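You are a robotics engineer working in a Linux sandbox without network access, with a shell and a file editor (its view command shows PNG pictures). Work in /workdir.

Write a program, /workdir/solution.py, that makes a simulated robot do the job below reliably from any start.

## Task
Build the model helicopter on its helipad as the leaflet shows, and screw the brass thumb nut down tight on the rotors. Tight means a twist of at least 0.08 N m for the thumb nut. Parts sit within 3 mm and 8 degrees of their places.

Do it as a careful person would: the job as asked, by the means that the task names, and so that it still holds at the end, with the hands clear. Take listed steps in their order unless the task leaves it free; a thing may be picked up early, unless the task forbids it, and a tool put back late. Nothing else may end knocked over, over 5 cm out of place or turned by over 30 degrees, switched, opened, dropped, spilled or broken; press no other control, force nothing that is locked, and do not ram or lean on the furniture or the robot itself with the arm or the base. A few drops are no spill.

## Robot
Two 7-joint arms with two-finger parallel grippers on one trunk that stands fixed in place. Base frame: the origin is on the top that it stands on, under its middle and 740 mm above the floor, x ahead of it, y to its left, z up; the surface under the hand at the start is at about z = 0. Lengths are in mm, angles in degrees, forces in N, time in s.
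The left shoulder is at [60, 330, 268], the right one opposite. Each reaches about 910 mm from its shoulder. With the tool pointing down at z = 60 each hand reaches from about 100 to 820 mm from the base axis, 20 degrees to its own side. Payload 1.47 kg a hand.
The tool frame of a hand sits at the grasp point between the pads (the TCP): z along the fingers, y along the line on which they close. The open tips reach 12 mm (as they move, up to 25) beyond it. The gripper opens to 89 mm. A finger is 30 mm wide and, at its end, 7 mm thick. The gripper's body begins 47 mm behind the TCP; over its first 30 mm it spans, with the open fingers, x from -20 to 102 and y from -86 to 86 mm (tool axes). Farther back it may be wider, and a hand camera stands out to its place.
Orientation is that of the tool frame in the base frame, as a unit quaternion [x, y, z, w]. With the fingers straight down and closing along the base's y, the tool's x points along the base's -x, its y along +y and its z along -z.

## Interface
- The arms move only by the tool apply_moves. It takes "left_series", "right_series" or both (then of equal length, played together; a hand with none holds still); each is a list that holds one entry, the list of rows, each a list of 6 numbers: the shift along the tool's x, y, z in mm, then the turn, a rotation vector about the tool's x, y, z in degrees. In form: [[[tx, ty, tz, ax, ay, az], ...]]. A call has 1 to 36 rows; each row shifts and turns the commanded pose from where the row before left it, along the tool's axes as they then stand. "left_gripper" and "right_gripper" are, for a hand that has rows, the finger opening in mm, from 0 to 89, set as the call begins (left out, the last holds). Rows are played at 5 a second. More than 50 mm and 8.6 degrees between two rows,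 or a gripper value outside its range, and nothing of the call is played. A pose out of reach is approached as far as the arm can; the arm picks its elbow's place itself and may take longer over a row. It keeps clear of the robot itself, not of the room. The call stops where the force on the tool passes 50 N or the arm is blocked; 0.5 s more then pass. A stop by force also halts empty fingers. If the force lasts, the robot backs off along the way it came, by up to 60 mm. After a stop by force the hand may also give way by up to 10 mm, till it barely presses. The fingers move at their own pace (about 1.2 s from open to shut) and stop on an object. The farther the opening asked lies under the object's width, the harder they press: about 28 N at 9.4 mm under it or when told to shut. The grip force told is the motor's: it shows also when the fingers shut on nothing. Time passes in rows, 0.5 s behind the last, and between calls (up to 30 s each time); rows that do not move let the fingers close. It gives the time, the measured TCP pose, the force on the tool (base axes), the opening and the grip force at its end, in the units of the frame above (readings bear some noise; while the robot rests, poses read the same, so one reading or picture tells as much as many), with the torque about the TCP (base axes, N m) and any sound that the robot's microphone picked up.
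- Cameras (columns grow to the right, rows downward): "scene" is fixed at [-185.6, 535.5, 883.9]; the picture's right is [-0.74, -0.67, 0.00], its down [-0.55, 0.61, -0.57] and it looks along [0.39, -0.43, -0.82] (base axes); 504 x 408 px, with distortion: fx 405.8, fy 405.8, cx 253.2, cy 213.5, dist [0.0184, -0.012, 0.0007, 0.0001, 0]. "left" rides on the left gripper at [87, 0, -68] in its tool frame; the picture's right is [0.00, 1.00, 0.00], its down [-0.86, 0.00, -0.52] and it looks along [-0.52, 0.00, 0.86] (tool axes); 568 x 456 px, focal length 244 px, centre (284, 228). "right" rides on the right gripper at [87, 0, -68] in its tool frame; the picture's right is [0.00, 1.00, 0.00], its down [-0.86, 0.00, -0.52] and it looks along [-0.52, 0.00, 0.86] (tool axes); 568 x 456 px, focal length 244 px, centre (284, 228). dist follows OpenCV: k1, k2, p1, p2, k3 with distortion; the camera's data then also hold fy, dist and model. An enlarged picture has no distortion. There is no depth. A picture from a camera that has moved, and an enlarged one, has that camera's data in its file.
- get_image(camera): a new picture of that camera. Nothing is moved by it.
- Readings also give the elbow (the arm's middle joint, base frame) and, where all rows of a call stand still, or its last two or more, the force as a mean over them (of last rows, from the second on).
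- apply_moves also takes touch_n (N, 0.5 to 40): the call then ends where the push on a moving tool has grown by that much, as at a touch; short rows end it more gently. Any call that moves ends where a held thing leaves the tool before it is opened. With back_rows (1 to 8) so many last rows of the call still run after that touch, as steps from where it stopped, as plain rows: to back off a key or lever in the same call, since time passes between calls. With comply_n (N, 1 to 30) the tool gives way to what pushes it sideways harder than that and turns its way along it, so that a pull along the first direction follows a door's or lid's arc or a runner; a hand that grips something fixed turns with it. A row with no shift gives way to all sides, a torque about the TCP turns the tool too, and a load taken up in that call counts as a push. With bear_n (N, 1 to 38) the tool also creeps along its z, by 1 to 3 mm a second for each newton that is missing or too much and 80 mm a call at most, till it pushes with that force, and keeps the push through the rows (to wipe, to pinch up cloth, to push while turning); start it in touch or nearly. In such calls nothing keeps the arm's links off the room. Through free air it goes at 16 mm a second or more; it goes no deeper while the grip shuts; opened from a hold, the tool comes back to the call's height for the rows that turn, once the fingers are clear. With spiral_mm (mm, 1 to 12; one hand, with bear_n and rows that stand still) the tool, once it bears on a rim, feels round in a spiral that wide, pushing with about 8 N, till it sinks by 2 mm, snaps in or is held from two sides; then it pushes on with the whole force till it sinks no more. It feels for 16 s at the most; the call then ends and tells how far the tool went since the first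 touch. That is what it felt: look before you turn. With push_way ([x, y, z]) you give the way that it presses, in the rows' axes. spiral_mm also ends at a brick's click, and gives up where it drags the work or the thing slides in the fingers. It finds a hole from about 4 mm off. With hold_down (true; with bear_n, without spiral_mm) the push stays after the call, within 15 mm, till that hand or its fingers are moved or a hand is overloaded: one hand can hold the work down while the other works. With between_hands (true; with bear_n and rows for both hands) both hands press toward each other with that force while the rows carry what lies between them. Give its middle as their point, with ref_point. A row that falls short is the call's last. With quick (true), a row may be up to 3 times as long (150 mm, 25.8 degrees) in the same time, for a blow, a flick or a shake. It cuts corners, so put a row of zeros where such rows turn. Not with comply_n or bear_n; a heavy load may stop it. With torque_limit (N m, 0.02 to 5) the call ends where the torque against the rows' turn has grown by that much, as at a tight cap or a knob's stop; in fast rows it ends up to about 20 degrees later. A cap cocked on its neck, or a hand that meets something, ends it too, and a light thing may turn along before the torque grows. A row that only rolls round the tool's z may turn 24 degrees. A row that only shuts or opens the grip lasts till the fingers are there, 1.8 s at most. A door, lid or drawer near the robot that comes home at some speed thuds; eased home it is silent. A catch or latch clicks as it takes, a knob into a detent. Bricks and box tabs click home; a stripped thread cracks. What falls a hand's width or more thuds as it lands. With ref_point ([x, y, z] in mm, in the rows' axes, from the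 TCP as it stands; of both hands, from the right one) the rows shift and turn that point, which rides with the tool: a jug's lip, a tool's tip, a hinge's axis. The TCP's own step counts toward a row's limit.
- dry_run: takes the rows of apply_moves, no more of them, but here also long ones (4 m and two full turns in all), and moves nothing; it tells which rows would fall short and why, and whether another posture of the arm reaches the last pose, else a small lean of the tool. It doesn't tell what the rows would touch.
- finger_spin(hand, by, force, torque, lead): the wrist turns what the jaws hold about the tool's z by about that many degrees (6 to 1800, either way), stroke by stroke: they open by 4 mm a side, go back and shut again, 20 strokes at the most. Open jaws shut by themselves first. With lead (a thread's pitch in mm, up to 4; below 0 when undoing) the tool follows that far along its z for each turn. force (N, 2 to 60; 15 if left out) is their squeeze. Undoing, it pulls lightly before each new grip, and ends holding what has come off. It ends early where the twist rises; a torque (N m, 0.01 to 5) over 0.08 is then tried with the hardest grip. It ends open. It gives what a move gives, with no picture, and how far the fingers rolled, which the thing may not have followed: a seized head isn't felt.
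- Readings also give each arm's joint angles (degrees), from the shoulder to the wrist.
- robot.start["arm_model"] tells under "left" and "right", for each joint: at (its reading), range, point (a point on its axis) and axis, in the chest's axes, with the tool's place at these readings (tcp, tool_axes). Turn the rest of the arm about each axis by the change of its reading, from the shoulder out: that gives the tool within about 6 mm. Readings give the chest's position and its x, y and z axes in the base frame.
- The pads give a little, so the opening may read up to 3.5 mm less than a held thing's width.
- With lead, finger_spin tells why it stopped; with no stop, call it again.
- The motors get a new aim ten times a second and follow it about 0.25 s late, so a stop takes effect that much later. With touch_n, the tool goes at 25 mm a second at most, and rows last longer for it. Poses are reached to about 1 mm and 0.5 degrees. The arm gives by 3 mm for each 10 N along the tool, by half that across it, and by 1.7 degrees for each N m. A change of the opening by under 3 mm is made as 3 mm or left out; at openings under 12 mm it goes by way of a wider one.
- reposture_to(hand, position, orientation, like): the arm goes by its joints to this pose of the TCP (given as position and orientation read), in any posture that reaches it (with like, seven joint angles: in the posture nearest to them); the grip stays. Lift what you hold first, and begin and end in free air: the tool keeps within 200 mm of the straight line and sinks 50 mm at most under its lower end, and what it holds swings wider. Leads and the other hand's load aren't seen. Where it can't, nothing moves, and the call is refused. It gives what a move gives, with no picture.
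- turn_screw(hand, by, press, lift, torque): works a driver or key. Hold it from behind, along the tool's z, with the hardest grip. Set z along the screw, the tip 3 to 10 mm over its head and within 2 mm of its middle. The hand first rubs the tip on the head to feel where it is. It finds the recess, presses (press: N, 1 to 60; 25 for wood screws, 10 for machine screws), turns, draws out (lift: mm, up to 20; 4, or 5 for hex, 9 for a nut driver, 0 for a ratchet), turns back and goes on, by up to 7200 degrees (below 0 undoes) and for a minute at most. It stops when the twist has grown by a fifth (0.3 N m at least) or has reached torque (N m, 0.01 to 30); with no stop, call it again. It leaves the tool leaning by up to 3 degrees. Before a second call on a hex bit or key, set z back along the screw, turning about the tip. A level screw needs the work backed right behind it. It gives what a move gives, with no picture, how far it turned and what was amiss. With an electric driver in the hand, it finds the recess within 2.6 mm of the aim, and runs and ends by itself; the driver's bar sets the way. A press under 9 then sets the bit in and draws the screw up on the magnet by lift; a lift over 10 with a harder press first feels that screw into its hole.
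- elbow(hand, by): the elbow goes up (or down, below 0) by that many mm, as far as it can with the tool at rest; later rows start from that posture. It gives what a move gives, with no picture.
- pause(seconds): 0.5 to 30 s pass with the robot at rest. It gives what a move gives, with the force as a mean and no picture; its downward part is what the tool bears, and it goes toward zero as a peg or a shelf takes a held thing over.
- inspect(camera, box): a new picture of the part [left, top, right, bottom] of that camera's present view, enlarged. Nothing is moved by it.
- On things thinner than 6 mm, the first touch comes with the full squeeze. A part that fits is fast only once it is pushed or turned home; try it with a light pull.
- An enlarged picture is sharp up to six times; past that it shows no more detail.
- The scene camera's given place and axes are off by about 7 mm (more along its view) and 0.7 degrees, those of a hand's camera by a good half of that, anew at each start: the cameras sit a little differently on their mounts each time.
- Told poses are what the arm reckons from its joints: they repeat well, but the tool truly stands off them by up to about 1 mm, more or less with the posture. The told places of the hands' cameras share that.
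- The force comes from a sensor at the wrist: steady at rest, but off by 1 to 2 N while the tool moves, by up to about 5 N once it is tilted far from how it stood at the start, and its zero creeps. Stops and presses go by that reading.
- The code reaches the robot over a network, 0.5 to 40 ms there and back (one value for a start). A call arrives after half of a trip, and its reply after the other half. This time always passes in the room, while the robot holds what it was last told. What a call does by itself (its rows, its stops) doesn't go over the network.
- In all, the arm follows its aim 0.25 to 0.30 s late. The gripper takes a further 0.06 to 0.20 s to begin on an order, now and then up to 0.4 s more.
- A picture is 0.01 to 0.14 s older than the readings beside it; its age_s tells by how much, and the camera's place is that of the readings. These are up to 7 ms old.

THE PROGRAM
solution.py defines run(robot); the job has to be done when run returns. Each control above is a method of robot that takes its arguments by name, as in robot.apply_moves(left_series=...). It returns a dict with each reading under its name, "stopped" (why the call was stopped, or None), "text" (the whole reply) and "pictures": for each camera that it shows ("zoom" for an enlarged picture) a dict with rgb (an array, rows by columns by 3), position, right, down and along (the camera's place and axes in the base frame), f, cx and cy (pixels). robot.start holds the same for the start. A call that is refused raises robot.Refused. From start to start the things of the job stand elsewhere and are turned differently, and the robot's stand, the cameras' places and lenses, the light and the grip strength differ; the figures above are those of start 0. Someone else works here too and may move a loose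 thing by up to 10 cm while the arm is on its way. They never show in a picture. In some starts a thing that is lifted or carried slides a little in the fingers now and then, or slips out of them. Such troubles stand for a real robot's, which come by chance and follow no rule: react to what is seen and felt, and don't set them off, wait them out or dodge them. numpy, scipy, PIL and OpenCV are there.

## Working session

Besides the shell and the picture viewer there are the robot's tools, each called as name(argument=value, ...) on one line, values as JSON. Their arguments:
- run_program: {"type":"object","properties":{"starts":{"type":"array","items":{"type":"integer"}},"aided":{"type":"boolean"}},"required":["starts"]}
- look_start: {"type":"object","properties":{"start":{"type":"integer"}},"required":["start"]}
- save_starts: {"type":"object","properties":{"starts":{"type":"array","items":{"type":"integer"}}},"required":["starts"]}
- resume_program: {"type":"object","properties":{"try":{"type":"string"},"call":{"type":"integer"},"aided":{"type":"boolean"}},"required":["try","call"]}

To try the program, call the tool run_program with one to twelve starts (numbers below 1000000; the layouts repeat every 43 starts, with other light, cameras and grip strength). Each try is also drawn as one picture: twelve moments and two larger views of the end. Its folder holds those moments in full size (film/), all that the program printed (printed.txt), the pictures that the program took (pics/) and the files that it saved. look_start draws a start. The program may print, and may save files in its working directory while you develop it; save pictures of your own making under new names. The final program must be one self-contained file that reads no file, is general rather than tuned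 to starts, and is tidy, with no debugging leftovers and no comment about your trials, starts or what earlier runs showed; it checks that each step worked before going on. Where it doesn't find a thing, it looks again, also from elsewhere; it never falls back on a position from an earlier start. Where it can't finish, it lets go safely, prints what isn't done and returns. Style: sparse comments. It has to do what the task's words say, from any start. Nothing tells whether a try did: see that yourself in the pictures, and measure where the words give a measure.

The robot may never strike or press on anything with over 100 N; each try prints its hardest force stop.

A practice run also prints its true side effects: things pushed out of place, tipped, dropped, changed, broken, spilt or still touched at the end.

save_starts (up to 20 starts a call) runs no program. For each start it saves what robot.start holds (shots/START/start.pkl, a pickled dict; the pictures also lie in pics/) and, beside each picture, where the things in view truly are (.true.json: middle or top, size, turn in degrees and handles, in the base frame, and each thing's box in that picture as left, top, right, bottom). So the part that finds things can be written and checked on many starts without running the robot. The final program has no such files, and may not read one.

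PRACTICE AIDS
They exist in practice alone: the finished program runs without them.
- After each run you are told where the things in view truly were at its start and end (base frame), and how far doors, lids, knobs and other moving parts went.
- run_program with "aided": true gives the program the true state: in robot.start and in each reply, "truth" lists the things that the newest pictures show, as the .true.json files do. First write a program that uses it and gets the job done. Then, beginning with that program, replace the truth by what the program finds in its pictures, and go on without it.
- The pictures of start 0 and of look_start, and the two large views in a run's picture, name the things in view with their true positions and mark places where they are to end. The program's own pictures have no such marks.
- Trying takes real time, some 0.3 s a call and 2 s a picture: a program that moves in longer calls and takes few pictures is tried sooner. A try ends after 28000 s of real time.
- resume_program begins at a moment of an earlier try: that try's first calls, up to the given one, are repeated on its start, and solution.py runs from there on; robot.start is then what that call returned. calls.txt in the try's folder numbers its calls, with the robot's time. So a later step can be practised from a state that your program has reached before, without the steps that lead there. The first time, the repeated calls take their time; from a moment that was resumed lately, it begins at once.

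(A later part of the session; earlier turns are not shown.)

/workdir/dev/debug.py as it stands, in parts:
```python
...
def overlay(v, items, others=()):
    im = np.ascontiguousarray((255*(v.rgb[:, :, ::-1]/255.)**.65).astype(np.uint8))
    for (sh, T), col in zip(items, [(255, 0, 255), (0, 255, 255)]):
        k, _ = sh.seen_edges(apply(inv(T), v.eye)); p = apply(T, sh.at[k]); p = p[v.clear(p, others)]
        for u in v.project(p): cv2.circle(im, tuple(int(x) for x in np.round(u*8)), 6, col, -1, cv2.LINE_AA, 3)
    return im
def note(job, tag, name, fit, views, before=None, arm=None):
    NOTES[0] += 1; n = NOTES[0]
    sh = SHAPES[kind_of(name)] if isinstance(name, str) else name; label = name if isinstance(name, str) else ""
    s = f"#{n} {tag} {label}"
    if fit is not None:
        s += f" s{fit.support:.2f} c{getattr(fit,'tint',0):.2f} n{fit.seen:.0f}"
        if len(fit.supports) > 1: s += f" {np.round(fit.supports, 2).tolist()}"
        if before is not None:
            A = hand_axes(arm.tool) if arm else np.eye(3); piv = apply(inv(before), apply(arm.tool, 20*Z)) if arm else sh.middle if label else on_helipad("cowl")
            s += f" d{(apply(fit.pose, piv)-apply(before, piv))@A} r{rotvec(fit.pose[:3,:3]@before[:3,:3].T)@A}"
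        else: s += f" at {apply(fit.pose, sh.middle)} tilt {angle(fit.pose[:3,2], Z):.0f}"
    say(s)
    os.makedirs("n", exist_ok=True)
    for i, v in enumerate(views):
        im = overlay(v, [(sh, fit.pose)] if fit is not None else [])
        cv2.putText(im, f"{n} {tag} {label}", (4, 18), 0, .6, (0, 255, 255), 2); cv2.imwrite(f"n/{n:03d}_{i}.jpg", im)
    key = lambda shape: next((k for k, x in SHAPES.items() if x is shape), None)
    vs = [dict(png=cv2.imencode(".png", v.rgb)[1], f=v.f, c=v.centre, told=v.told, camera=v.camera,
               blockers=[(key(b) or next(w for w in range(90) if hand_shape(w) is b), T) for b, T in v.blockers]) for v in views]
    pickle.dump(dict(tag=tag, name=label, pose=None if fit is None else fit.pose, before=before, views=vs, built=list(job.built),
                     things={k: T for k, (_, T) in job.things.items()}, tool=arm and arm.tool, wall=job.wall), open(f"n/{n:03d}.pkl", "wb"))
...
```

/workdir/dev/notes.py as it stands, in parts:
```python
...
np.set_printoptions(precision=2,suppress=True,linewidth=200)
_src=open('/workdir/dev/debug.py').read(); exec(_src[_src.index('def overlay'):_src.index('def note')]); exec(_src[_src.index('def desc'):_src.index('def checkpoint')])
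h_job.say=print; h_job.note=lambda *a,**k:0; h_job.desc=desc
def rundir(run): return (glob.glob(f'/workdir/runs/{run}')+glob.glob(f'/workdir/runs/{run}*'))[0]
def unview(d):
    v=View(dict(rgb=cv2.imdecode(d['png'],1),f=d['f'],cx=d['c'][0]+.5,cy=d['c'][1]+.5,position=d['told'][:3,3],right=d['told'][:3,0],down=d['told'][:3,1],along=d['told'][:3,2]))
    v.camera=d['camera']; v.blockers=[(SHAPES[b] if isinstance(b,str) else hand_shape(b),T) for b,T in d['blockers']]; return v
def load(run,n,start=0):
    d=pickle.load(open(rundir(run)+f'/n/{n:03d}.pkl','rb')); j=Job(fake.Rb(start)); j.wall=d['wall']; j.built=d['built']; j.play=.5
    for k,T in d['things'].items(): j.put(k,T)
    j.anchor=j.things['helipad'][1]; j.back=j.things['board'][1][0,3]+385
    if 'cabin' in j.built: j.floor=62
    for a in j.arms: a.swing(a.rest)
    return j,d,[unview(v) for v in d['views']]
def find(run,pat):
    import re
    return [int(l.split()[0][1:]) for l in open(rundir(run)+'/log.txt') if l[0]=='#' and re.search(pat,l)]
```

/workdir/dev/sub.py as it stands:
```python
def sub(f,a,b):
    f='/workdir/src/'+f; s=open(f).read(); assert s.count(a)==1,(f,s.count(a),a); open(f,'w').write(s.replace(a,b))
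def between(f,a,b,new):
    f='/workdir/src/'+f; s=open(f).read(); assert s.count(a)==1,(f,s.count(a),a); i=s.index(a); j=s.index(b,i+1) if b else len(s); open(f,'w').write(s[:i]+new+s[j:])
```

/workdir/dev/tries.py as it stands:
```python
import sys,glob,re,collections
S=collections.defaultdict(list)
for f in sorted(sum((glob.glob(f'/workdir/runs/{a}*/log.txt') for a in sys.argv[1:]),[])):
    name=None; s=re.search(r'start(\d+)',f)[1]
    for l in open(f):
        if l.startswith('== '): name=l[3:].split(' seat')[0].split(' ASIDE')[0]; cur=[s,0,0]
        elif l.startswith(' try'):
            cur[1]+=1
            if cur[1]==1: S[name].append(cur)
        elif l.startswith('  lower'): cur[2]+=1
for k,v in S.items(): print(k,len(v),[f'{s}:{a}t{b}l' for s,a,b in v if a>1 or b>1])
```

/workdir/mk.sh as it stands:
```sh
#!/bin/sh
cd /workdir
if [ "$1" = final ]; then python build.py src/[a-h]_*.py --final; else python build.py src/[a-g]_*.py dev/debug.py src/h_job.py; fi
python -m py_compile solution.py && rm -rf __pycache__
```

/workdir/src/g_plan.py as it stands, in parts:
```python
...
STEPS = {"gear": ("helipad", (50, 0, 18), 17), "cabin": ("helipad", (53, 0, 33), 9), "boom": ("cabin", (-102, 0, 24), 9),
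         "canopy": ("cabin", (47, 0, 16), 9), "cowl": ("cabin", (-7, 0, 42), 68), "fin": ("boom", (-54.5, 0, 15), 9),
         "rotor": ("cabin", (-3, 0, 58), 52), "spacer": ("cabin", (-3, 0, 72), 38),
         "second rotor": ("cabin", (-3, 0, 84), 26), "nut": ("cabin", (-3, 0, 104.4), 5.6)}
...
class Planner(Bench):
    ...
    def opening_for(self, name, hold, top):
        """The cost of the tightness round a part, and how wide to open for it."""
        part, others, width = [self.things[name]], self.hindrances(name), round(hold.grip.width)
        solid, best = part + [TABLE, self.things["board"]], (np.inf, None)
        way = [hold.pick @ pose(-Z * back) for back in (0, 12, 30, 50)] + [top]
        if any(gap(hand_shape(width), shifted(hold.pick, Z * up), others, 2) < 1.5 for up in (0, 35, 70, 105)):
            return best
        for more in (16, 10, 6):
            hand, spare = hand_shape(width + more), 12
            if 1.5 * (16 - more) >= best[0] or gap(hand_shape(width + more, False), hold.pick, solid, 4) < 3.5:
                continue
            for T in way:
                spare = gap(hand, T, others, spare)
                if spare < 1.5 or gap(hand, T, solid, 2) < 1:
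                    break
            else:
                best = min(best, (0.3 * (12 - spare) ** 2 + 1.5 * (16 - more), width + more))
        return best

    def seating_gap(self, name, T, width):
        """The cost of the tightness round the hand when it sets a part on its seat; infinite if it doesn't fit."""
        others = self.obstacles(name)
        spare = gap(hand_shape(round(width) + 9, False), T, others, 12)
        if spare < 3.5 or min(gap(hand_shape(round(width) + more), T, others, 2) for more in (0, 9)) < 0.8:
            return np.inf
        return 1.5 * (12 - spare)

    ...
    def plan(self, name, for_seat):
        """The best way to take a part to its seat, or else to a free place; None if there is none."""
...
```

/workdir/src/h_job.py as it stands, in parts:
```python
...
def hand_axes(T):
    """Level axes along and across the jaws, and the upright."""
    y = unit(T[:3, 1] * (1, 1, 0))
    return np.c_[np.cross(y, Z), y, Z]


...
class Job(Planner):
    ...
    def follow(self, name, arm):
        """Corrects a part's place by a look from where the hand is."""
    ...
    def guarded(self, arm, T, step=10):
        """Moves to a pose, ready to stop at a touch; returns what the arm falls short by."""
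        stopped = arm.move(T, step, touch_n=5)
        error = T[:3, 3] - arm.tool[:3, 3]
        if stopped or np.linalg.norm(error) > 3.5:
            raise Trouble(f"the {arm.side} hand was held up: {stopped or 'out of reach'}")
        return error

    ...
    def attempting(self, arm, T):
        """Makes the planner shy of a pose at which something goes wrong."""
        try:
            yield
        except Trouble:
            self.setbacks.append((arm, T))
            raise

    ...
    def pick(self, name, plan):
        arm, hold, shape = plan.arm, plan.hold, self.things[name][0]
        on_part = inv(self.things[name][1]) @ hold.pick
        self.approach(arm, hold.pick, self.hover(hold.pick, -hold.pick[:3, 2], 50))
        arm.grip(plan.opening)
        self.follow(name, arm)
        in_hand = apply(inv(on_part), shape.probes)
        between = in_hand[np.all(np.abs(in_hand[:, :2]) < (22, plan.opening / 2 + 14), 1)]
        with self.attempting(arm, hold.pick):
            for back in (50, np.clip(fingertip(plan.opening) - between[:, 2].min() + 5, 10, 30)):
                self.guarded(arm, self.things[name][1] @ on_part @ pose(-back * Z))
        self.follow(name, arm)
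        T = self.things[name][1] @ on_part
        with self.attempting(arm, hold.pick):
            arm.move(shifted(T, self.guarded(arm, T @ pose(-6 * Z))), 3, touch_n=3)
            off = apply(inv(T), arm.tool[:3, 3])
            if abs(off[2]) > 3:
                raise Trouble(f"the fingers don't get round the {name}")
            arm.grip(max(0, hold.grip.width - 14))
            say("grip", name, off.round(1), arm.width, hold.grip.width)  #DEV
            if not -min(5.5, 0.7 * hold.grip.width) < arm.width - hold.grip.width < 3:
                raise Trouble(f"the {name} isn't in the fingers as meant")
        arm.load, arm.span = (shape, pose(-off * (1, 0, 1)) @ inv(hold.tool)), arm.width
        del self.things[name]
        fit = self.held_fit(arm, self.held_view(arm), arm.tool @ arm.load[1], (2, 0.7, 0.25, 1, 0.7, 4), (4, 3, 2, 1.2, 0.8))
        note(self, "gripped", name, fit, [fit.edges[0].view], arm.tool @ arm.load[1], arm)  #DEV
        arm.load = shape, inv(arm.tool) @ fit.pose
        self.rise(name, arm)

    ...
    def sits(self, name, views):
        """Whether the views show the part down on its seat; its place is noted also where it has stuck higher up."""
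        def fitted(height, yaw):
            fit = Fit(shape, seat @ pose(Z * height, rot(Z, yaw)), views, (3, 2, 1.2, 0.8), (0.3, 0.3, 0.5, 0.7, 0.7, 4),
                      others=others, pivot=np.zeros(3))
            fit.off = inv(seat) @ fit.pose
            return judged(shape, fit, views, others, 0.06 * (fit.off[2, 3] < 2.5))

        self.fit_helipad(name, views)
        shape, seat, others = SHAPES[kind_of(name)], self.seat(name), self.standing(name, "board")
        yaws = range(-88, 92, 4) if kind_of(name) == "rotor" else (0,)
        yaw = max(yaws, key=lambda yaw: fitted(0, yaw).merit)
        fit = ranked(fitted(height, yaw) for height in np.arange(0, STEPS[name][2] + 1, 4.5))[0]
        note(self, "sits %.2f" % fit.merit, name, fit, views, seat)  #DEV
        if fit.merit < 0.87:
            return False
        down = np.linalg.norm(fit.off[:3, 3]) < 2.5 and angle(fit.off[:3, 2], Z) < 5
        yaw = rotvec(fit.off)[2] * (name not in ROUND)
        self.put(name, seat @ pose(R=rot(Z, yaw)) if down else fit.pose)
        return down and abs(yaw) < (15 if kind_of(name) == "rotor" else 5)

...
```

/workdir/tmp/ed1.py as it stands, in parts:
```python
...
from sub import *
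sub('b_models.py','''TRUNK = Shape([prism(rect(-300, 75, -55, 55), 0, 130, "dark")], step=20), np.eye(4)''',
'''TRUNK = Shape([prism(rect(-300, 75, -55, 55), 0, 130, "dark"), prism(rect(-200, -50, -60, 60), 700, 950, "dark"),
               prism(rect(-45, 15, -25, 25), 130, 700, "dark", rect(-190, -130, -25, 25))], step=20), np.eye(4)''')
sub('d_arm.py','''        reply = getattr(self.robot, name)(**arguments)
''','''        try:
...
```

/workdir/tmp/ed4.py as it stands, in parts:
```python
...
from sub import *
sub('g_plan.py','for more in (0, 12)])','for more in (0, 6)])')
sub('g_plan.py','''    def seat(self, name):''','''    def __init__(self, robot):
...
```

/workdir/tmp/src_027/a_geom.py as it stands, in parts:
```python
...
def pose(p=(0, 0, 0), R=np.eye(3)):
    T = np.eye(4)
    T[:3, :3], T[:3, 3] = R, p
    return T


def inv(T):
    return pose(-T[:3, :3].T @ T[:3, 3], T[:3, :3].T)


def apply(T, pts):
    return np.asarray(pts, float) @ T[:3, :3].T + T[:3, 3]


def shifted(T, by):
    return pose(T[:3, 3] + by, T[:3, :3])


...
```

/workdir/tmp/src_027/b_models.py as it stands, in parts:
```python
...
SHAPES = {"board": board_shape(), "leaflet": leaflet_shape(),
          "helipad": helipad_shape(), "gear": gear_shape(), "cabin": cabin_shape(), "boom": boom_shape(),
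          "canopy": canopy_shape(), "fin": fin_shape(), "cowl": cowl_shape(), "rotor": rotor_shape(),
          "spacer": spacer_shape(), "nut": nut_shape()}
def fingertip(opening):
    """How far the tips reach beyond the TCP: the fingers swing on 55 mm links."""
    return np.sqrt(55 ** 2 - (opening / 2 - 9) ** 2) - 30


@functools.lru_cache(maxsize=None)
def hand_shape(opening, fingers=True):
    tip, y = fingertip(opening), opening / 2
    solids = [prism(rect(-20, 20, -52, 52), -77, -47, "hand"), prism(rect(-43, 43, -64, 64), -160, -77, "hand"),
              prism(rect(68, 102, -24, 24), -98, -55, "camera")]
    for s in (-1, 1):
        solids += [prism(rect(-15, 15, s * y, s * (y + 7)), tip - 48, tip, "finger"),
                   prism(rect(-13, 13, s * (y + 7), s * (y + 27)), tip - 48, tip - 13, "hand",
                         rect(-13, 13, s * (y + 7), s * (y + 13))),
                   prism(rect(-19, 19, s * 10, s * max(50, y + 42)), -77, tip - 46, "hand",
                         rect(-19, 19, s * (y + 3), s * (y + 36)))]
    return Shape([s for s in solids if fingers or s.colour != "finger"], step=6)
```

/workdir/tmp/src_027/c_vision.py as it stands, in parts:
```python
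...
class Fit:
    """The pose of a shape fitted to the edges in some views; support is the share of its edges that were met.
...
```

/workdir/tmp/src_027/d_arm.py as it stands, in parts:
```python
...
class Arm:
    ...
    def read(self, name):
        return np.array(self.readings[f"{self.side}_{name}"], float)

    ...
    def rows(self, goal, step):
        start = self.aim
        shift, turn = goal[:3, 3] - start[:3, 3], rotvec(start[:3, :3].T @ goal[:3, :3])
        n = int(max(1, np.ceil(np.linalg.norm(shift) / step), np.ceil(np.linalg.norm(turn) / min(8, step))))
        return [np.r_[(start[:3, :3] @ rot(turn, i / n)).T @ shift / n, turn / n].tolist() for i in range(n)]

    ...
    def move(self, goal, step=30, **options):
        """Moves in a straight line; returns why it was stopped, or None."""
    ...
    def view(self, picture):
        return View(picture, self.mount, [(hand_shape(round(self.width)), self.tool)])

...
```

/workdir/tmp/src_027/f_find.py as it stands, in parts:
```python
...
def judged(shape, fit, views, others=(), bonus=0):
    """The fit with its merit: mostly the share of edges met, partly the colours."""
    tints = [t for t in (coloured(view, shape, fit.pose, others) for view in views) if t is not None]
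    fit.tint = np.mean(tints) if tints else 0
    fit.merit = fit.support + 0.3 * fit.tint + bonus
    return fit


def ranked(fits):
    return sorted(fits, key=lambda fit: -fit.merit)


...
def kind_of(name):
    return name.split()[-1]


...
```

```bash
cd /workdir && python - <<'E'
import sys; sys.path.insert(0,'dev')
from sub import *
sub('b_models.py',"def hand_shape(opening, fingers=True):","def hand_shape(opening, without=None):")
sub('b_models.py','[s for s in solids if fingers or s.colour != "finger"]','[s for s in solids if s.colour != without]')
sub('d_arm.py','[(hand_shape(round(self.width)), self.tool)]','[(hand_shape(round(self.width), "camera"), self.tool)]')
sub('g_plan.py','hand_shape(width + more, False)','hand_shape(width + more, "finger")')
sub('g_plan.py','hand_shape(round(width) + 9, False)','hand_shape(round(width) + 9, "finger")')
s=open('dev/debug.py').read().replace('if hand_shape(w) is b','if hand_shape(w, "camera") is b'); open('dev/debug.py','w').write(s)
s=open('dev/notes.py').read().replace('else hand_shape(b),T)','else hand_shape(b,"camera"),T)'); open('dev/notes.py','w').write(s)
E
grep -n "hand_shape(" src/*.py | grep -i "false"; cat > tmp/blk.py <<'E'
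import sys; sys.path.insert(0,'/workdir/dev')
from notes import *
ims=[];rows=[]
for st in (1,2,3,4,5,7):
  run=f'027_start{st}' if st!=1 else '026_start1'
  try: ns=find(run,' gripped | follow ')
  except Exception as e: continue
  for n in ns:
    d=pickle.load(open(rundir(run)+f'/n/{n:03d}.pkl','rb')); v=unview(d['views'][0]); sh=SHAPES[kind_of(d['name'])]
    res=[]
    for bl in ([],v.blockers):
        v.blockers=bl
        if d['tag']=='gripped':
            tool=d['tool']; f=judged(sh,Fit(sh,d['before'],[v],(4,3,2,1.2,.8),(2,.7,.25,1,.7,4),hand_axes(tool),pivot=apply(inv(d['before']),apply(tool,20*Z))),[v]); A=hand_axes(tool)
        else:
            f=judged(sh,Fit(sh,d['before'],[v],(6,4,2.5,1.5,1),(4,4,.02,.02,.02,5)),[v]); A=hand_axes(bl[0][1]) if bl else None
        res.append(f)
    dd=(apply(res[1].pose,sh.middle)-apply(res[0].pose,sh.middle))@A
    rows.append((d['tag'],kind_of(d['name']),res[0].support,res[1].support,res[0].seen,res[1].seen,res[1].merit,*dd))
    if d['tag']=='gripped' and st==2: ims.append(overlay(v,[(sh,res[1].pose)]))
import collections
g=collections.defaultdict(list)
for r in rows: g[r[:2]].append(r[2:])
for k in sorted(g):
    a=np.array(g[k]); print(k,len(a),'sup %.2f>%.2f min %.2f>%.2f  seen %.0f>%.0f min %.0f meritmin %.2f'%(a[:,0].mean(),a[:,1].mean(),a[:,0].min(),a[:,1].min(),a[:,2].mean(),a[:,3].mean(),a[:,3].min(),a[:,4].min()),'shift',a[:,5:7].mean(0),np.abs(a[:,5:7]).max(0))
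ims=ims[:12]+[ims[0]*0]*(12-len(ims[:12]))
cv2.imwrite('/workdir/tmp/a.png',cv2.resize(np.vstack([np.hstack(ims[i:i+4]) for i in (0,4,8)]),None,fx=.75,fy=.75,interpolation=cv2.INTER_AREA))
E
python tmp/blk.py
```

```text
('follow', 'boom') 16 sup 0.91>0.91 min 0.81>0.81  seen 309>309 min 265 meritmin 1.03 shift [0. 0.] [0. 0.]
('follow', 'cabin') 12 sup 0.81>0.81 min 0.63>0.64  seen 487>485 min 404 meritmin 0.91 shift [ 0. -0.] [0.01 0.  ]
('follow', 'canopy') 24 sup 0.75>0.75 min 0.54>0.54  seen 248>248 min 178 meritmin 0.65 shift [0. 0.] [0. 0.]
('follow', 'cowl') 12 sup 0.90>0.90 min 0.81>0.81  seen 227>227 min 208 meritmin 0.97 shift [0. 0.] [0. 0.]
('follow', 'fin') 18 sup 0.84>0.84 min 0.29>0.29  seen 175>175 min 148 meritmin 0.32 shift [0. 0.] [0. 0.]
('follow', 'gear') 12 sup 0.73>0.73 min 0.49>0.49  seen 435>429 min 397 meritmin 0.72 shift [ 0.   -0.01] [0.01 0.06]
('follow', 'nut') 14 sup 0.87>0.87 min 0.80>0.80  seen 108>108 min 96 meritmin 1.05 shift [0. 0.] [0. 0.]
('follow', 'rotor') 26 sup 0.83>0.83 min 0.68>0.68  seen 316>316 min 300 meritmin 0.93 shift [0. 0.] [0. 0.]
('follow', 'spacer') 16 sup 0.79>0.79 min 0.11>0.11  seen 163>163 min 132 meritmin 0.11 shift [0. 0.] [0. 0.]
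('gripped', 'boom') 8 sup 0.86>0.93 min 0.73>0.88  seen 141>110 min 105 meritmin 1.08 shift [-0.03 -0.01] [0.1  0.03]
('gripped', 'cabin') 6 sup 0.81>0.83 min 0.70>0.69  seen 332>310 min 271 meritmin 0.94 shift [-0.03 -0.01] [0.18 0.03]
('gripped', 'canopy') 12 sup 0.82>0.82 min 0.69>0.69  seen 231>227 min 136 meritmin 0.91 shift [-0.  0.] [0.03 0.02]
('gripped', 'cowl') 6 sup 0.86>0.87 min 0.83>0.82  seen 223>184 min 164 meritmin 0.98 shift [-0.12 -0.01] [0.18 0.12]
('gripped', 'fin') 9 sup 0.71>0.74 min 0.15>0.09  seen 165>127 min 88 meritmin 0.09 shift [-0.15  0.05] [0.45 0.79]
('gripped', 'gear') 6 sup 0.72>0.78 min 0.66>0.73  seen 406>342 min 304 meritmin 0.90 shift [-0.04 -0.03] [0.09 0.18]
('gripped', 'nut') 7 sup 0.88>0.90 min 0.86>0.88  seen 108>89 min 81 meritmin 1.07 shift [-0.07  0.01] [0.15 0.09]
('gripped', 'rotor') 13 sup 0.87>0.87 min 0.82>0.82  seen 189>177 min 175 meritmin 0.96 shift [ 0. -0.] [0.23 0.03]
('gripped', 'spacer') 7 sup 0.78>0.87 min 0.68>0.79  seen 158>125 min 105 meritmin 0.90 shift [-0.06  0.07] [0.12 0.53]
```

View /workdir/tmp/a.png

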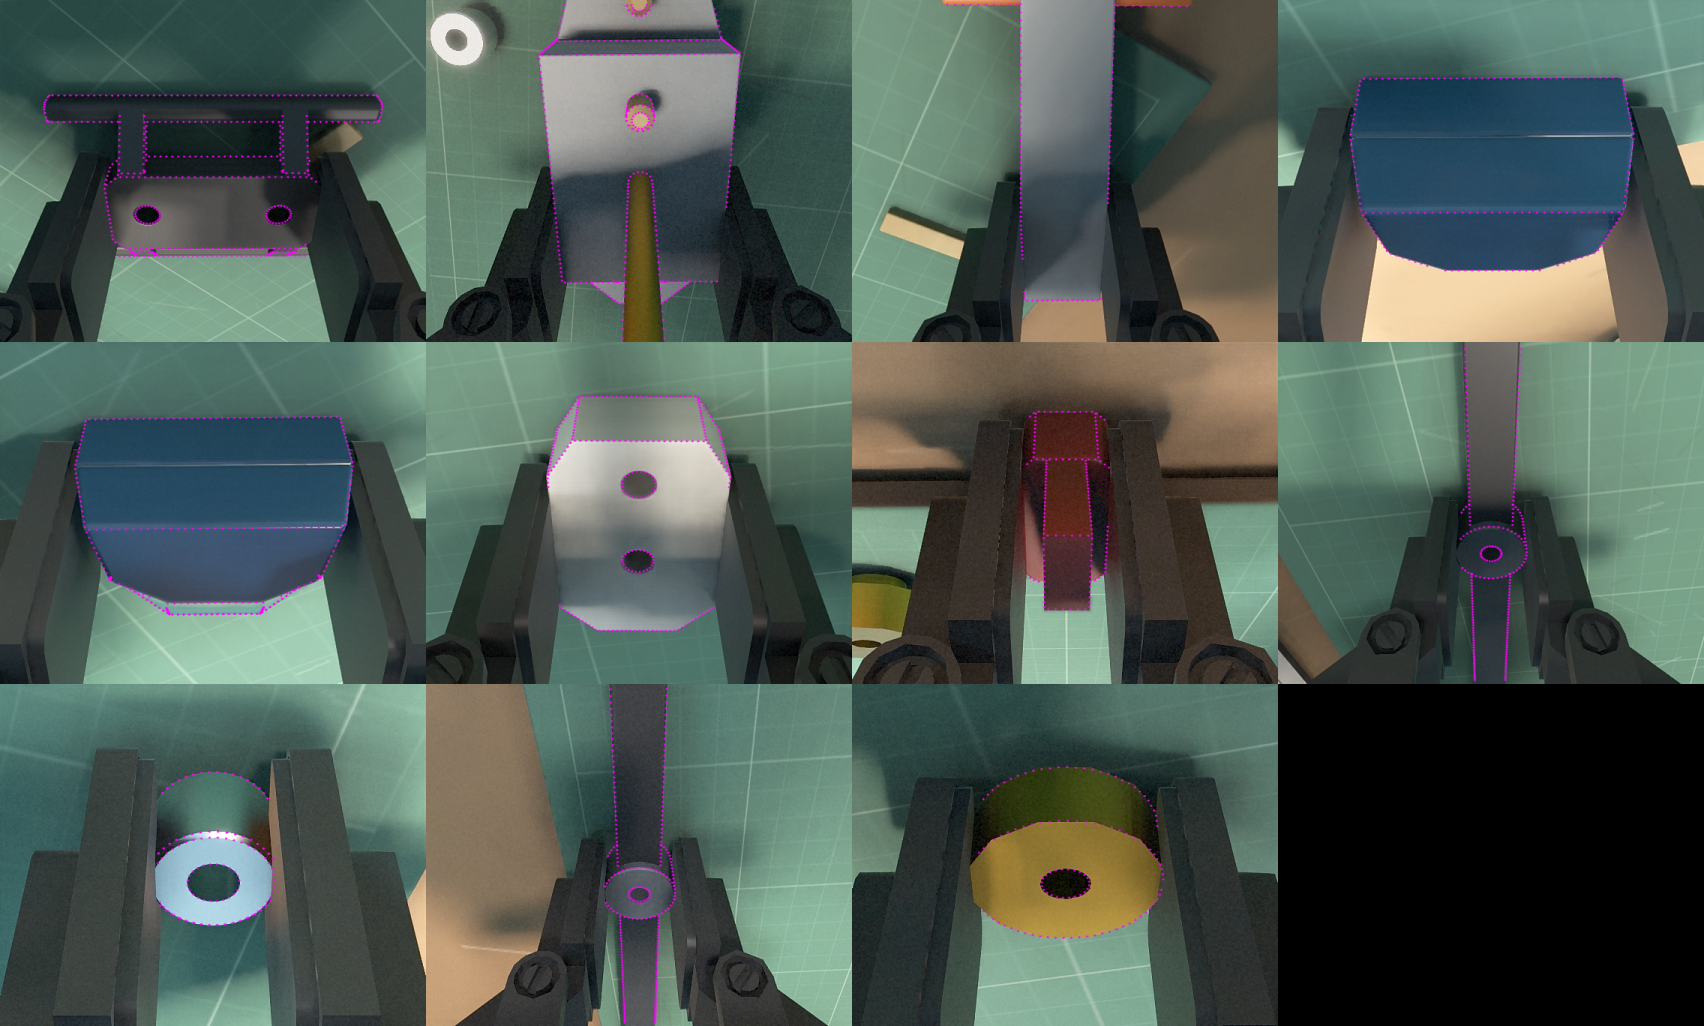

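```bash
cd /workdir && python - <<'E'
import sys; sys.path.insert(0,'dev')
from sub import *
sub('h_job.py',"""        fit = ranked(fitted(height, yaw) for height in np.arange(0, STEPS[name][2] + 1, 4.5))[0]
""","""        heights = (0,) if name in self.built else np.arange(0, STEPS[name][2] + 1, 4.5)
        fit = ranked(fitted(height, yaw) for height in heights)[0]
""")
between('h_job.py',"        self.follow(name, arm)\n        in_hand","            arm.move(shifted(T, self.guarded(arm, T @ pose(-6","""        in_hand = apply(inv(on_part), shape.probes)
        between = in_hand[np.all(np.abs(in_hand[:, :2]) < (22, plan.opening / 2 + 14), 1)]
        with self.attempting(arm, hold.pick):
            self.follow(name, arm)
            for back in (50, np.clip(fingertip(plan.opening) - between[:, 2].min() + 5, 10, 30)):
                self.guarded(arm, self.things[name][1] @ on_part @ pose(-back * Z))
            self.follow(name, arm)
            T = self.things[name][1] @ on_part
""")
E
./mk.sh; sed -n '/def pick/,/def rise/p' src/h_job.py
```

```text
    def pick(self, name, plan):
        arm, hold, shape = plan.arm, plan.hold, self.things[name][0]
        on_part = inv(self.things[name][1]) @ hold.pick
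        self.approach(arm, hold.pick, self.hover(hold.pick, -hold.pick[:3, 2], 50))
        arm.grip(plan.opening)
        in_hand = apply(inv(on_part), shape.probes)
        between = in_hand[np.all(np.abs(in_hand[:, :2]) < (22, plan.opening / 2 + 14), 1)]
        with self.attempting(arm, hold.pick):
            self.follow(name, arm)
            for back in (50, np.clip(fingertip(plan.opening) - between[:, 2].min() + 5, 10, 30)):
                self.guarded(arm, self.things[name][1] @ on_part @ pose(-back * Z))
            self.follow(name, arm)
            T = self.things[name][1] @ on_part
            arm.move(shifted(T, self.guarded(arm, T @ pose(-6 * Z))), 3, touch_n=3)
            off = apply(inv(T), arm.tool[:3, 3])
            if abs(off[2]) > 3:
                raise Trouble(f"the fingers don't get round the {name}")
            arm.grip(max(0, hold.grip.width - 14))
            say("grip", name, off.round(1), arm.width, hold.grip.width)  #DEV
            if not -min(5.5, 0.7 * hold.grip.width) < arm.width - hold.grip.width < 3:
                raise Trouble(f"the {name} isn't in the fingers as meant")
        arm.load, arm.span = (shape, pose(-off * (1, 0, 1)) @ inv(hold.tool)), arm.width
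        del self.things[name]
        fit = self.held_fit(arm, self.held_view(arm), arm.tool @ arm.load[1], (2, 0.7, 0.25, 1, 0.7, 4), (4, 3, 2, 1.2, 0.8))
        note(self, "gripped", name, fit, [fit.edges[0].view], arm.tool @ arm.load[1], arm)  #DEV
        arm.load = shape, inv(arm.tool) @ fit.pose
        self.rise(name, arm)

    def rise(self, name, arm):
```

run_program(starts=[6,8,9,10], aided=true)

```text
start 6: the program ran to its end; ended at 735 s after 457 calls; force stops 0; side effects: none; picture: runs/030_start6/film.png
truly, at the start (base frame, mm): helipad middle [236.0, -114.0, 37.0], turned -113.0 degrees; landing gear middle [240.0, 113.0, 16.0], turned -90.0 degrees; cabin middle [236.0, 261.0, 63.0], turned -130.0 degrees; canopy middle [275.0, -368.0, 21.0], turned 168.0 degrees; tail boom middle [396.0, 275.0, 21.0], turned 110.0 degrees; tail fin middle [231.0, -507.0, 6.0], turned -2.0 degrees; engine cowl middle [450.0, -339.0, 16.0], turned 153.0 degrees; rotor middle [426.0, -73.0, 15.0], turned -94.0 degrees; rotor middle [392.0, -333.0, 15.0], turned -90.0 degrees; rotor spacer middle [485.0, 19.0, 6.0], turned -132.0 degrees; thumb nut middle [342.0, -443.0, 15.0], turned -26.0 degrees; helicopter leaflet middle [606.0, -54.0, 133.0], turned -90.0 degrees; helicopter project board middle [329.0, -92.0, 6.0], turned -90.0 degrees
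truly, at the end (base frame, mm): helipad middle [236.0, -113.0, 37.0], turned -113.0 degrees; landing gear middle [216.0, -159.0, 33.0], turned 67.0 degrees; cabin middle [215.0, -162.0, 96.0], turned -112.0 degrees; canopy middle [197.0, -205.0, 69.0], turned -112.0 degrees; tail boom middle [255.0, -68.0, 77.0], turned -114.0 degrees; tail fin middle [276.0, -18.0, 97.0], turned -114.0 degrees; engine cowl middle [217.0, -156.0, 91.0], turned -113.0 degrees; rotor middle [216.0, -159.0, 106.0], turned 68.0 degrees; rotor middle [216.0, -159.0, 132.0], turned 68.0 degrees; rotor spacer middle [216.0, -159.0, 119.0], turned -37.0 degrees; thumb nut middle [216.0, -159.0, 146.0], turned 129.0 degrees
the fin isn't where it was; trying again
the fin isn't where it was; trying again
The helicopter is built and its nut is tight.

start 8: the program ran to its end; ended at 836 s after 541 calls; force stops 0; side effects: none; picture: runs/030_start8/film.png
truly, at the start (base frame, mm): helipad middle [223.0, -38.0, 37.0], turned -91.0 degrees; landing gear middle [149.0, 245.0, 15.0], turned 159.0 degrees; cabin middle [274.0, 264.0, 63.0], turned -91.0 degrees; canopy middle [188.0, -431.0, 18.0], turned 5.0 degrees; tail boom middle [395.0, 242.0, 21.0], turned 169.0 degrees; tail fin middle [298.0, -446.0, 17.0], turned -99.0 degrees; engine cowl middle [282.0, -280.0, 16.0], turned 64.0 degrees; rotor middle [399.0, -31.0, 15.0], turned 88.0 degrees; rotor middle [354.0, -279.0, 15.0], turned -91.0 degrees; rotor spacer middle [405.0, 118.0, 14.0], turned 32.0 degrees; thumb nut middle [391.0, -317.0, 15.0], turned 5.0 degrees; helicopter leaflet middle [555.0, -28.0, 133.0], turned -91.0 degrees; helicopter project board middle [291.0, -38.0, 6.0], turned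 -91.0 degrees
truly, at the end (base frame, mm): helipad middle [223.0, -38.0, 37.0], turned -91.0 degrees; landing gear middle [223.0, -88.0, 34.0], turned -90.0 degrees; cabin middle [223.0, -90.0, 96.0], turned -90.0 degrees; canopy middle [223.0, -137.0, 70.0], turned -89.0 degrees; tail boom middle [223.0, 11.0, 77.0], turned -91.0 degrees; tail fin middle [224.0, 66.0, 97.0], turned -91.0 degrees; engine cowl middle [222.0, -84.0, 91.0], turned -90.0 degrees; rotor middle [223.0, -87.0, 106.0], turned 92.0 degrees; rotor middle [223.0, -87.0, 132.0], turned 91.0 degrees; thumb nut middle [223.0, -87.0, 146.0], turned -45.0 degrees
The helicopter is built and its nut is tight.

start 9: the program ran to its end; ended at 929 s after 588 calls; force stops 0; side effects: none; picture: runs/030_start9/film.png
truly, at the start (base frame, mm): helipad middle [258.0, -50.0, 37.0], turned -89.0 degrees; landing gear middle [186.0, 226.0, 16.0], turned -176.0 degrees; cabin middle [232.0, 328.0, 63.0], turned 140.0 degrees; canopy middle [253.0, -237.0, 21.0], turned -72.0 degrees; tail boom middle [361.0, 309.0, 20.0], turned 98.0 degrees; tail fin middle [217.0, -321.0, 25.0], turned -171.0 degrees; engine cowl middle [422.0, -219.0, 16.0], turned -63.0 degrees; rotor middle [421.0, 17.0, 15.0], turned 91.0 degrees; rotor middle [321.0, -393.0, 15.0], turned -165.0 degrees; rotor spacer middle [319.0, 117.0, 14.0], turned -78.0 degrees; thumb nut middle [349.0, -50.0, 15.0], turned 78.0 degrees; helicopter project board middle [326.0, -49.0, 6.0], turned -89.0 degrees; helicopter leaflet middle [599.0, -29.0, 133.0], turned -93.0 degrees
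truly, at the end (base frame, mm): helipad middle [258.0, -50.0, 37.0], turned -89.0 degrees; landing gear middle [258.0, -100.0, 34.0], turned 91.0 degrees; cabin middle [258.0, -103.0, 96.0], turned -88.0 degrees; canopy middle [260.0, -150.0, 70.0], turned -88.0 degrees; tail boom middle [257.0, -1.0, 77.0], turned -90.0 degrees; tail fin middle [257.0, 53.0, 97.0], turned -90.0 degrees; engine cowl middle [258.0, -96.0, 91.0], turned -89.0 degrees; rotor middle [258.0, -101.0, 106.0], turned -88.0 degrees; rotor middle [258.0, -100.0, 132.0], turned -89.0 degrees; thumb nut middle [258.0, -100.0, 146.0], turned 17.0 degrees
the spacer isn't where it was; trying again
no way to take hold of the spacer; trying again
no way to take hold of the spacer; trying again
no way to take hold of the spacer; trying again
no way to take hold of the spacer; trying again
no way to take hold of the spacer; trying again
The helicopter is built and its nut is tight.

start 10: the program ran to its end; ended at 889 s after 514 calls; force stops 0; side effects: none; picture: runs/030_start10/film.png
truly, at the start (base frame, mm): helipad middle [166.0, -7.0, 37.0], turned -105.0 degrees; landing gear middle [245.0, 273.0, 16.0], turned 18.0 degrees; cabin middle [212.0, 385.0, 63.0], turned 21.0 degrees; canopy middle [186.0, -203.0, 21.0], turned -92.0 degrees; tail boom middle [392.0, 270.0, 23.0], turned -92.0 degrees; engine cowl middle [339.0, -159.0, 16.0], turned -5.0 degrees; rotor middle [450.0, 42.0, 11.0], turned -94.0 degrees; rotor middle [396.0, -311.0, 15.0], turned 44.0 degrees; rotor spacer middle [334.0, 162.0, 14.0], turned -178.0 degrees; thumb nut middle [279.0, -344.0, 15.0], turned 57.0 degrees; helicopter leaflet middle [559.0, 13.0, 133.0], turned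 -91.0 degrees; helicopter project board middle [288.0, 12.0, 6.0], turned -92.0 degrees
truly, at the end (base frame, mm): helipad middle [166.0, -7.0, 37.0], turned -105.0 degrees; landing gear middle [153.0, -56.0, 33.0], turned 75.0 degrees; cabin middle [152.0, -59.0, 96.0], turned -104.0 degrees; canopy middle [141.0, -104.0, 69.0], turned -104.0 degrees; tail boom middle [178.0, 40.0, 77.0], turned -105.0 degrees; tail fin middle [192.0, 92.0, 97.0], turned -105.0 degrees; engine cowl middle [153.0, -52.0, 91.0], turned -105.0 degrees; rotor middle [153.0, -56.0, 132.0], turned -104.0 degrees; rotor middle [153.0, -56.0, 106.0], turned -104.0 degrees; rotor spacer middle [153.0, -56.0, 119.0], turned 111.0 degrees; thumb nut middle [153.0, -56.0, 146.0], turned 0.0 degrees
the left arm can't get down there; trying again
the right arm has no posture for that; trying again
the left arm can't get down there; trying again
the right arm can't get down there; trying again
the fingers don't get round the second rotor; trying again
The helicopter is built and its nut is tight.
```

```bash
cd /workdir && for s in 6 8 9 10; do echo "--- $s"; grep -E "^!!|TRUTH|skew|tail|ASIDE|examine" runs/030_start$s/log.txt | cut -c1-190; done; python dev/tries.py 030 | tail -45
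```

```text
--- 6
#1 examine gear s0.79 c0.48 n920 [0.83, 0.74] at [239.6 112.6  15.5] tilt 0
#20 examine boom s0.95 c0.77 n737 [0.97, 0.93] at [396.8 274.6  21.8] tilt 2
== canopy ASIDE l c34/16 w34+16 lean 10>10 s-4 d3.7 at [ 274.2 -368.8    8. ] 199.3
#33 examine canopy s0.74 c0.65 n506 [0.68, 0.79] at [359.1  57.9  20.5] tilt 0
#54 examine fin s0.90 c0.83 n437 [0.89, 0.91] at [ 230.9 -508.3    6. ] tilt 101
== fin ASIDE r c125/69 w30+16 lean 21>59 s0 d-0.8 at [ 231.4 -492.1    9.1] 310.0
!! the fin isn't where it was
#57 examine fin s0.50 c0.83 n121 [0.42, 0.7] at [ 181.7 -503.2   18.9] tilt 30
!! the fin isn't where it was
#59 examine fin s0.85 c0.89 n403 [0.79, 0.91] at [ 172.5 -504.9    6. ] tilt 101
== fin ASIDE r c129/69 w30+16 lean 21>59 s0 d-0.8 at [ 166.7 -489.8    9.1] 342.3
#63 examine fin s0.93 c0.87 n371 [0.95, 0.92] at [274.4 178.8  24.5] tilt 0
tail 0.2
#76 examine rotor s0.82 c0.72 n810 [0.81, 0.83] at [426.  -73.4  15. ] tilt 0
#95 examine second rotor s0.72 c0.69 n837 [0.86, 0.58] at [ 390.3 -332.7   15. ] tilt 0
skew [np.float64(-0.1), np.float64(-0.2)]
skew [np.float64(1.2), np.float64(1.3)]
TRUTH 10 gear 0.8/0; cabin 0.5/1; canopy 1.0/1; boom 0.7/-1; fin 0.8/-1; cowl 0.9/0; rotor 0.4/1; d rotor 0.5/1; spacer 0.4/0; nut 0.5/0 clock 735.4
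--- 8
#1 examine gear s0.82 c0.56 n877 [0.79, 0.84] at [147.7 245.9  15.2] tilt 9
== gear ASIDE r c80/55 w6+16 lean 4>7 s8 d2.2 at [148.9 246.    7.8] 81.4
#5 examine gear s0.82 c0.51 n922 [0.76, 0.87] at [321.1 152.   15.5] tilt 0
#24 examine boom s0.94 c0.65 n771 [0.94, 0.93] at [393.1 241.9  21.9] tilt 9
#36 examine canopy s0.79 c0.59 n542 [0.8, 0.77] at [ 186.9 -429.4   15.9] tilt 14
== canopy ASIDE r c59/34 w34+16 lean 34>15 s-4 d3.0 at [ 186.7 -426.3    3.7] 264.8
#40 examine canopy s0.81 c0.62 n475 [0.78, 0.85] at [262.3 272.9  20.5] tilt 0
tail 1.6
tail -0.1
#78 examine rotor s0.83 c0.69 n823 [0.8, 0.85] at [397.8 -31.4  15. ] tilt 0
#99 examine second rotor s0.81 c0.72 n821 [0.85, 0.78] at [ 351.8 -278.6   15. ] tilt 0
skew [np.float64(1.5), np.float64(-0.1)]
skew [np.float64(2.6), np.float64(1.1)]
TRUTH 10 gear 0.7/1; cabin 1.5/1; canopy 1.8/2; boom 0.7/0; fin 0.5/0; cowl 0.5/1; rotor 1.5/3; d rotor 1.5/2; spacer 1.5/0; nut 1.5/0 clock 836.2
--- 9
tail 0.8
#63 examine rotor s0.76 c0.56 n771 [0.87, 0.65] at [420.7  16.5  15. ] tilt 0
!! the spacer isn't where it was
#77 examine spacer s0.39 c0.01 n186 [0.23, 0.49] at [314.5  82.4  22.5] tilt 57
#78 examine spacer s0.39 c0.95 n220 [0.37, 0.42] at [ 257.6 -176.2   35.3] tilt 90
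!! no way to take hold of the spacer
#81 examine spacer s0.51 c0.98 n172 [0.47, 0.59] at [ 253.4 -174.    35.6] tilt 93
!! no way to take hold of the spacer
#84 examine spacer s0.54 c0.99 n133 [0.62, 0.49] at [ 253.  -165.8   35.2] tilt 68
!! no way to take hold of the spacer
#87 examine spacer s0.58 c0.99 n110 [0.52, 0.66] at [ 253.  -166.    35.3] tilt 70
!! no way to take hold of the spacer
#90 examine spacer s0.59 c0.96 n117 [0.79, 0.51] at [ 258.  -166.9   32.9] tilt 84
!! no way to take hold of the spacer
#93 examine spacer s0.33 c0.98 n235 [0.44, 0.21] at [ 244.6 -176.7   35.4] tilt 72
#94 examine spacer s0.35 c0.80 n239 [0.32, 0.39] at [730.8 326.5   9.2] tilt 70
#95 examine spacer s0.25 c0.99 n244 [0.25, 0.24] at [ 736.8 -509.5    9.4] tilt 71
#96 examine spacer s0.44 c0.72 n230 [0.43, 0.45] at [730.2 531.    9.4] tilt 71
#97 examine spacer s0.73 c0.60 n361 [0.69, 0.78] at [362.4 205.1  14. ] tilt 0
#107 examine second rotor s0.74 c0.61 n734 [0.8, 0.67] at [ 320.1 -392.8   15. ] tilt 0
skew [np.float64(9.4), np.float64(-0.0)]
skew [np.float64(-0.0), np.float64(-0.7)]
skew [np.float64(1.9), np.float64(0.8)]
TRUTH 10 gear 0.5/0; cabin 0.6/1; canopy 1.2/1; boom 0.6/-1; fin 0.5/-1; cowl 0.6/0; rotor 1.2/1; d rotor 0.6/0; spacer 1.2/0; nut 0.2/0 clock 929.2
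--- 10
#30 examine canopy s0.81 c0.55 n496 [0.8, 0.81] at [ 184.7 -204.5   20.5] tilt 0
#49 examine fin s0.88 c0.74 n349 [0.91, 0.85] at [ 145.5 -286.8   24.5] tilt 0
== fin ASIDE l c81/42 w6+16 lean 20>20 s8 d9.0 at [ 145.5 -286.8    8. ] 265.7
!! the left arm can't get down there
#50 examine fin s0.87 c0.81 n366 [0.84, 0.9] at [ 145.5 -287.3   24.5] tilt 0
!! the right arm has no posture for that
#51 examine fin s0.82 c0.83 n370 [0.9, 0.73] at [ 146.1 -287.5   24.5] tilt 0
== fin ASIDE l c106/75 w6+16 lean 40>31 s11 d4.5 at [ 146.1 -287.6    8. ] 315.3
!! the left arm can't get down there
#52 examine fin s0.88 c0.79 n327 [0.83, 0.93] at [ 145.5 -287.    24.5] tilt 0
== fin ASIDE r c117/72 w6+16 lean 40>31 s8 d2.2 at [ 145.5 -287.     8. ] 342.4
!! the right arm can't get down there
#53 examine fin s0.86 c0.76 n331 [0.85, 0.87] at [ 146.4 -287.8   24.5] tilt 0
== fin ASIDE l c149/114 w6+16 lean 51>34 s-4 d2.2 at [ 146.4 -287.8    8. ] 376.9
#57 examine fin s0.92 c0.76 n356 [0.93, 0.92] at [351.3  -3.   24.5] tilt 0
tail 0.1
#70 examine rotor s0.67 c0.75 n783 [0.73, 0.6] at [ 395.3 -312.1   15. ] tilt 0
#89 examine second rotor s0.79 c0.59 n734 [0.78, 0.8] at [449.8  41.4  11. ] tilt 90
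== second rotor ASIDE r c160/62 w3+6 lean 7>58 s-0 d-0.0 at [442.8  42.   11. ] 551.1
!! the fingers don't get round the second rotor
#92 examine second rotor s0.86 c0.65 n768 [0.96, 0.78] at [450.4  41.5  11. ] tilt 90
== second rotor ASIDE r c165/62 w3+6 lean 7>53 s0 d-0.0 at [443.4  42.   11. ] 582.9
#96 examine second rotor s0.76 c0.80 n823 [0.9, 0.62] at [ 349.9 -184.3   15. ] tilt 0
skew [np.float64(0.3), np.float64(-0.1)]
skew [np.float64(1.7), np.float64(1.6)]
TRUTH 10 gear 1.2/0; cabin 1.2/1; canopy 2.0/1; boom 0.8/0; fin 1.2/0; cowl 0.9/0; d rotor 1.5/1; rotor 1.3/1; spacer 1.4/0; nut 1.6/0 clock 888.6
gear 4 ['9:2t2l']
cabin 4 []
boom 4 ['10:2t2l', '8:2t2l']
canopy 4 ['6:2t1l']
cowl 4 ['10:1t3l', '8:2t2l', '9:1t3l']
fin 4 ['9:2t2l']
rotor 4 ['8:2t16l', '9:3t12l']
spacer 4 []
second rotor 4 ['8:3t10l', '9:3t5l']
nut 4 ['8:3t3l']
```

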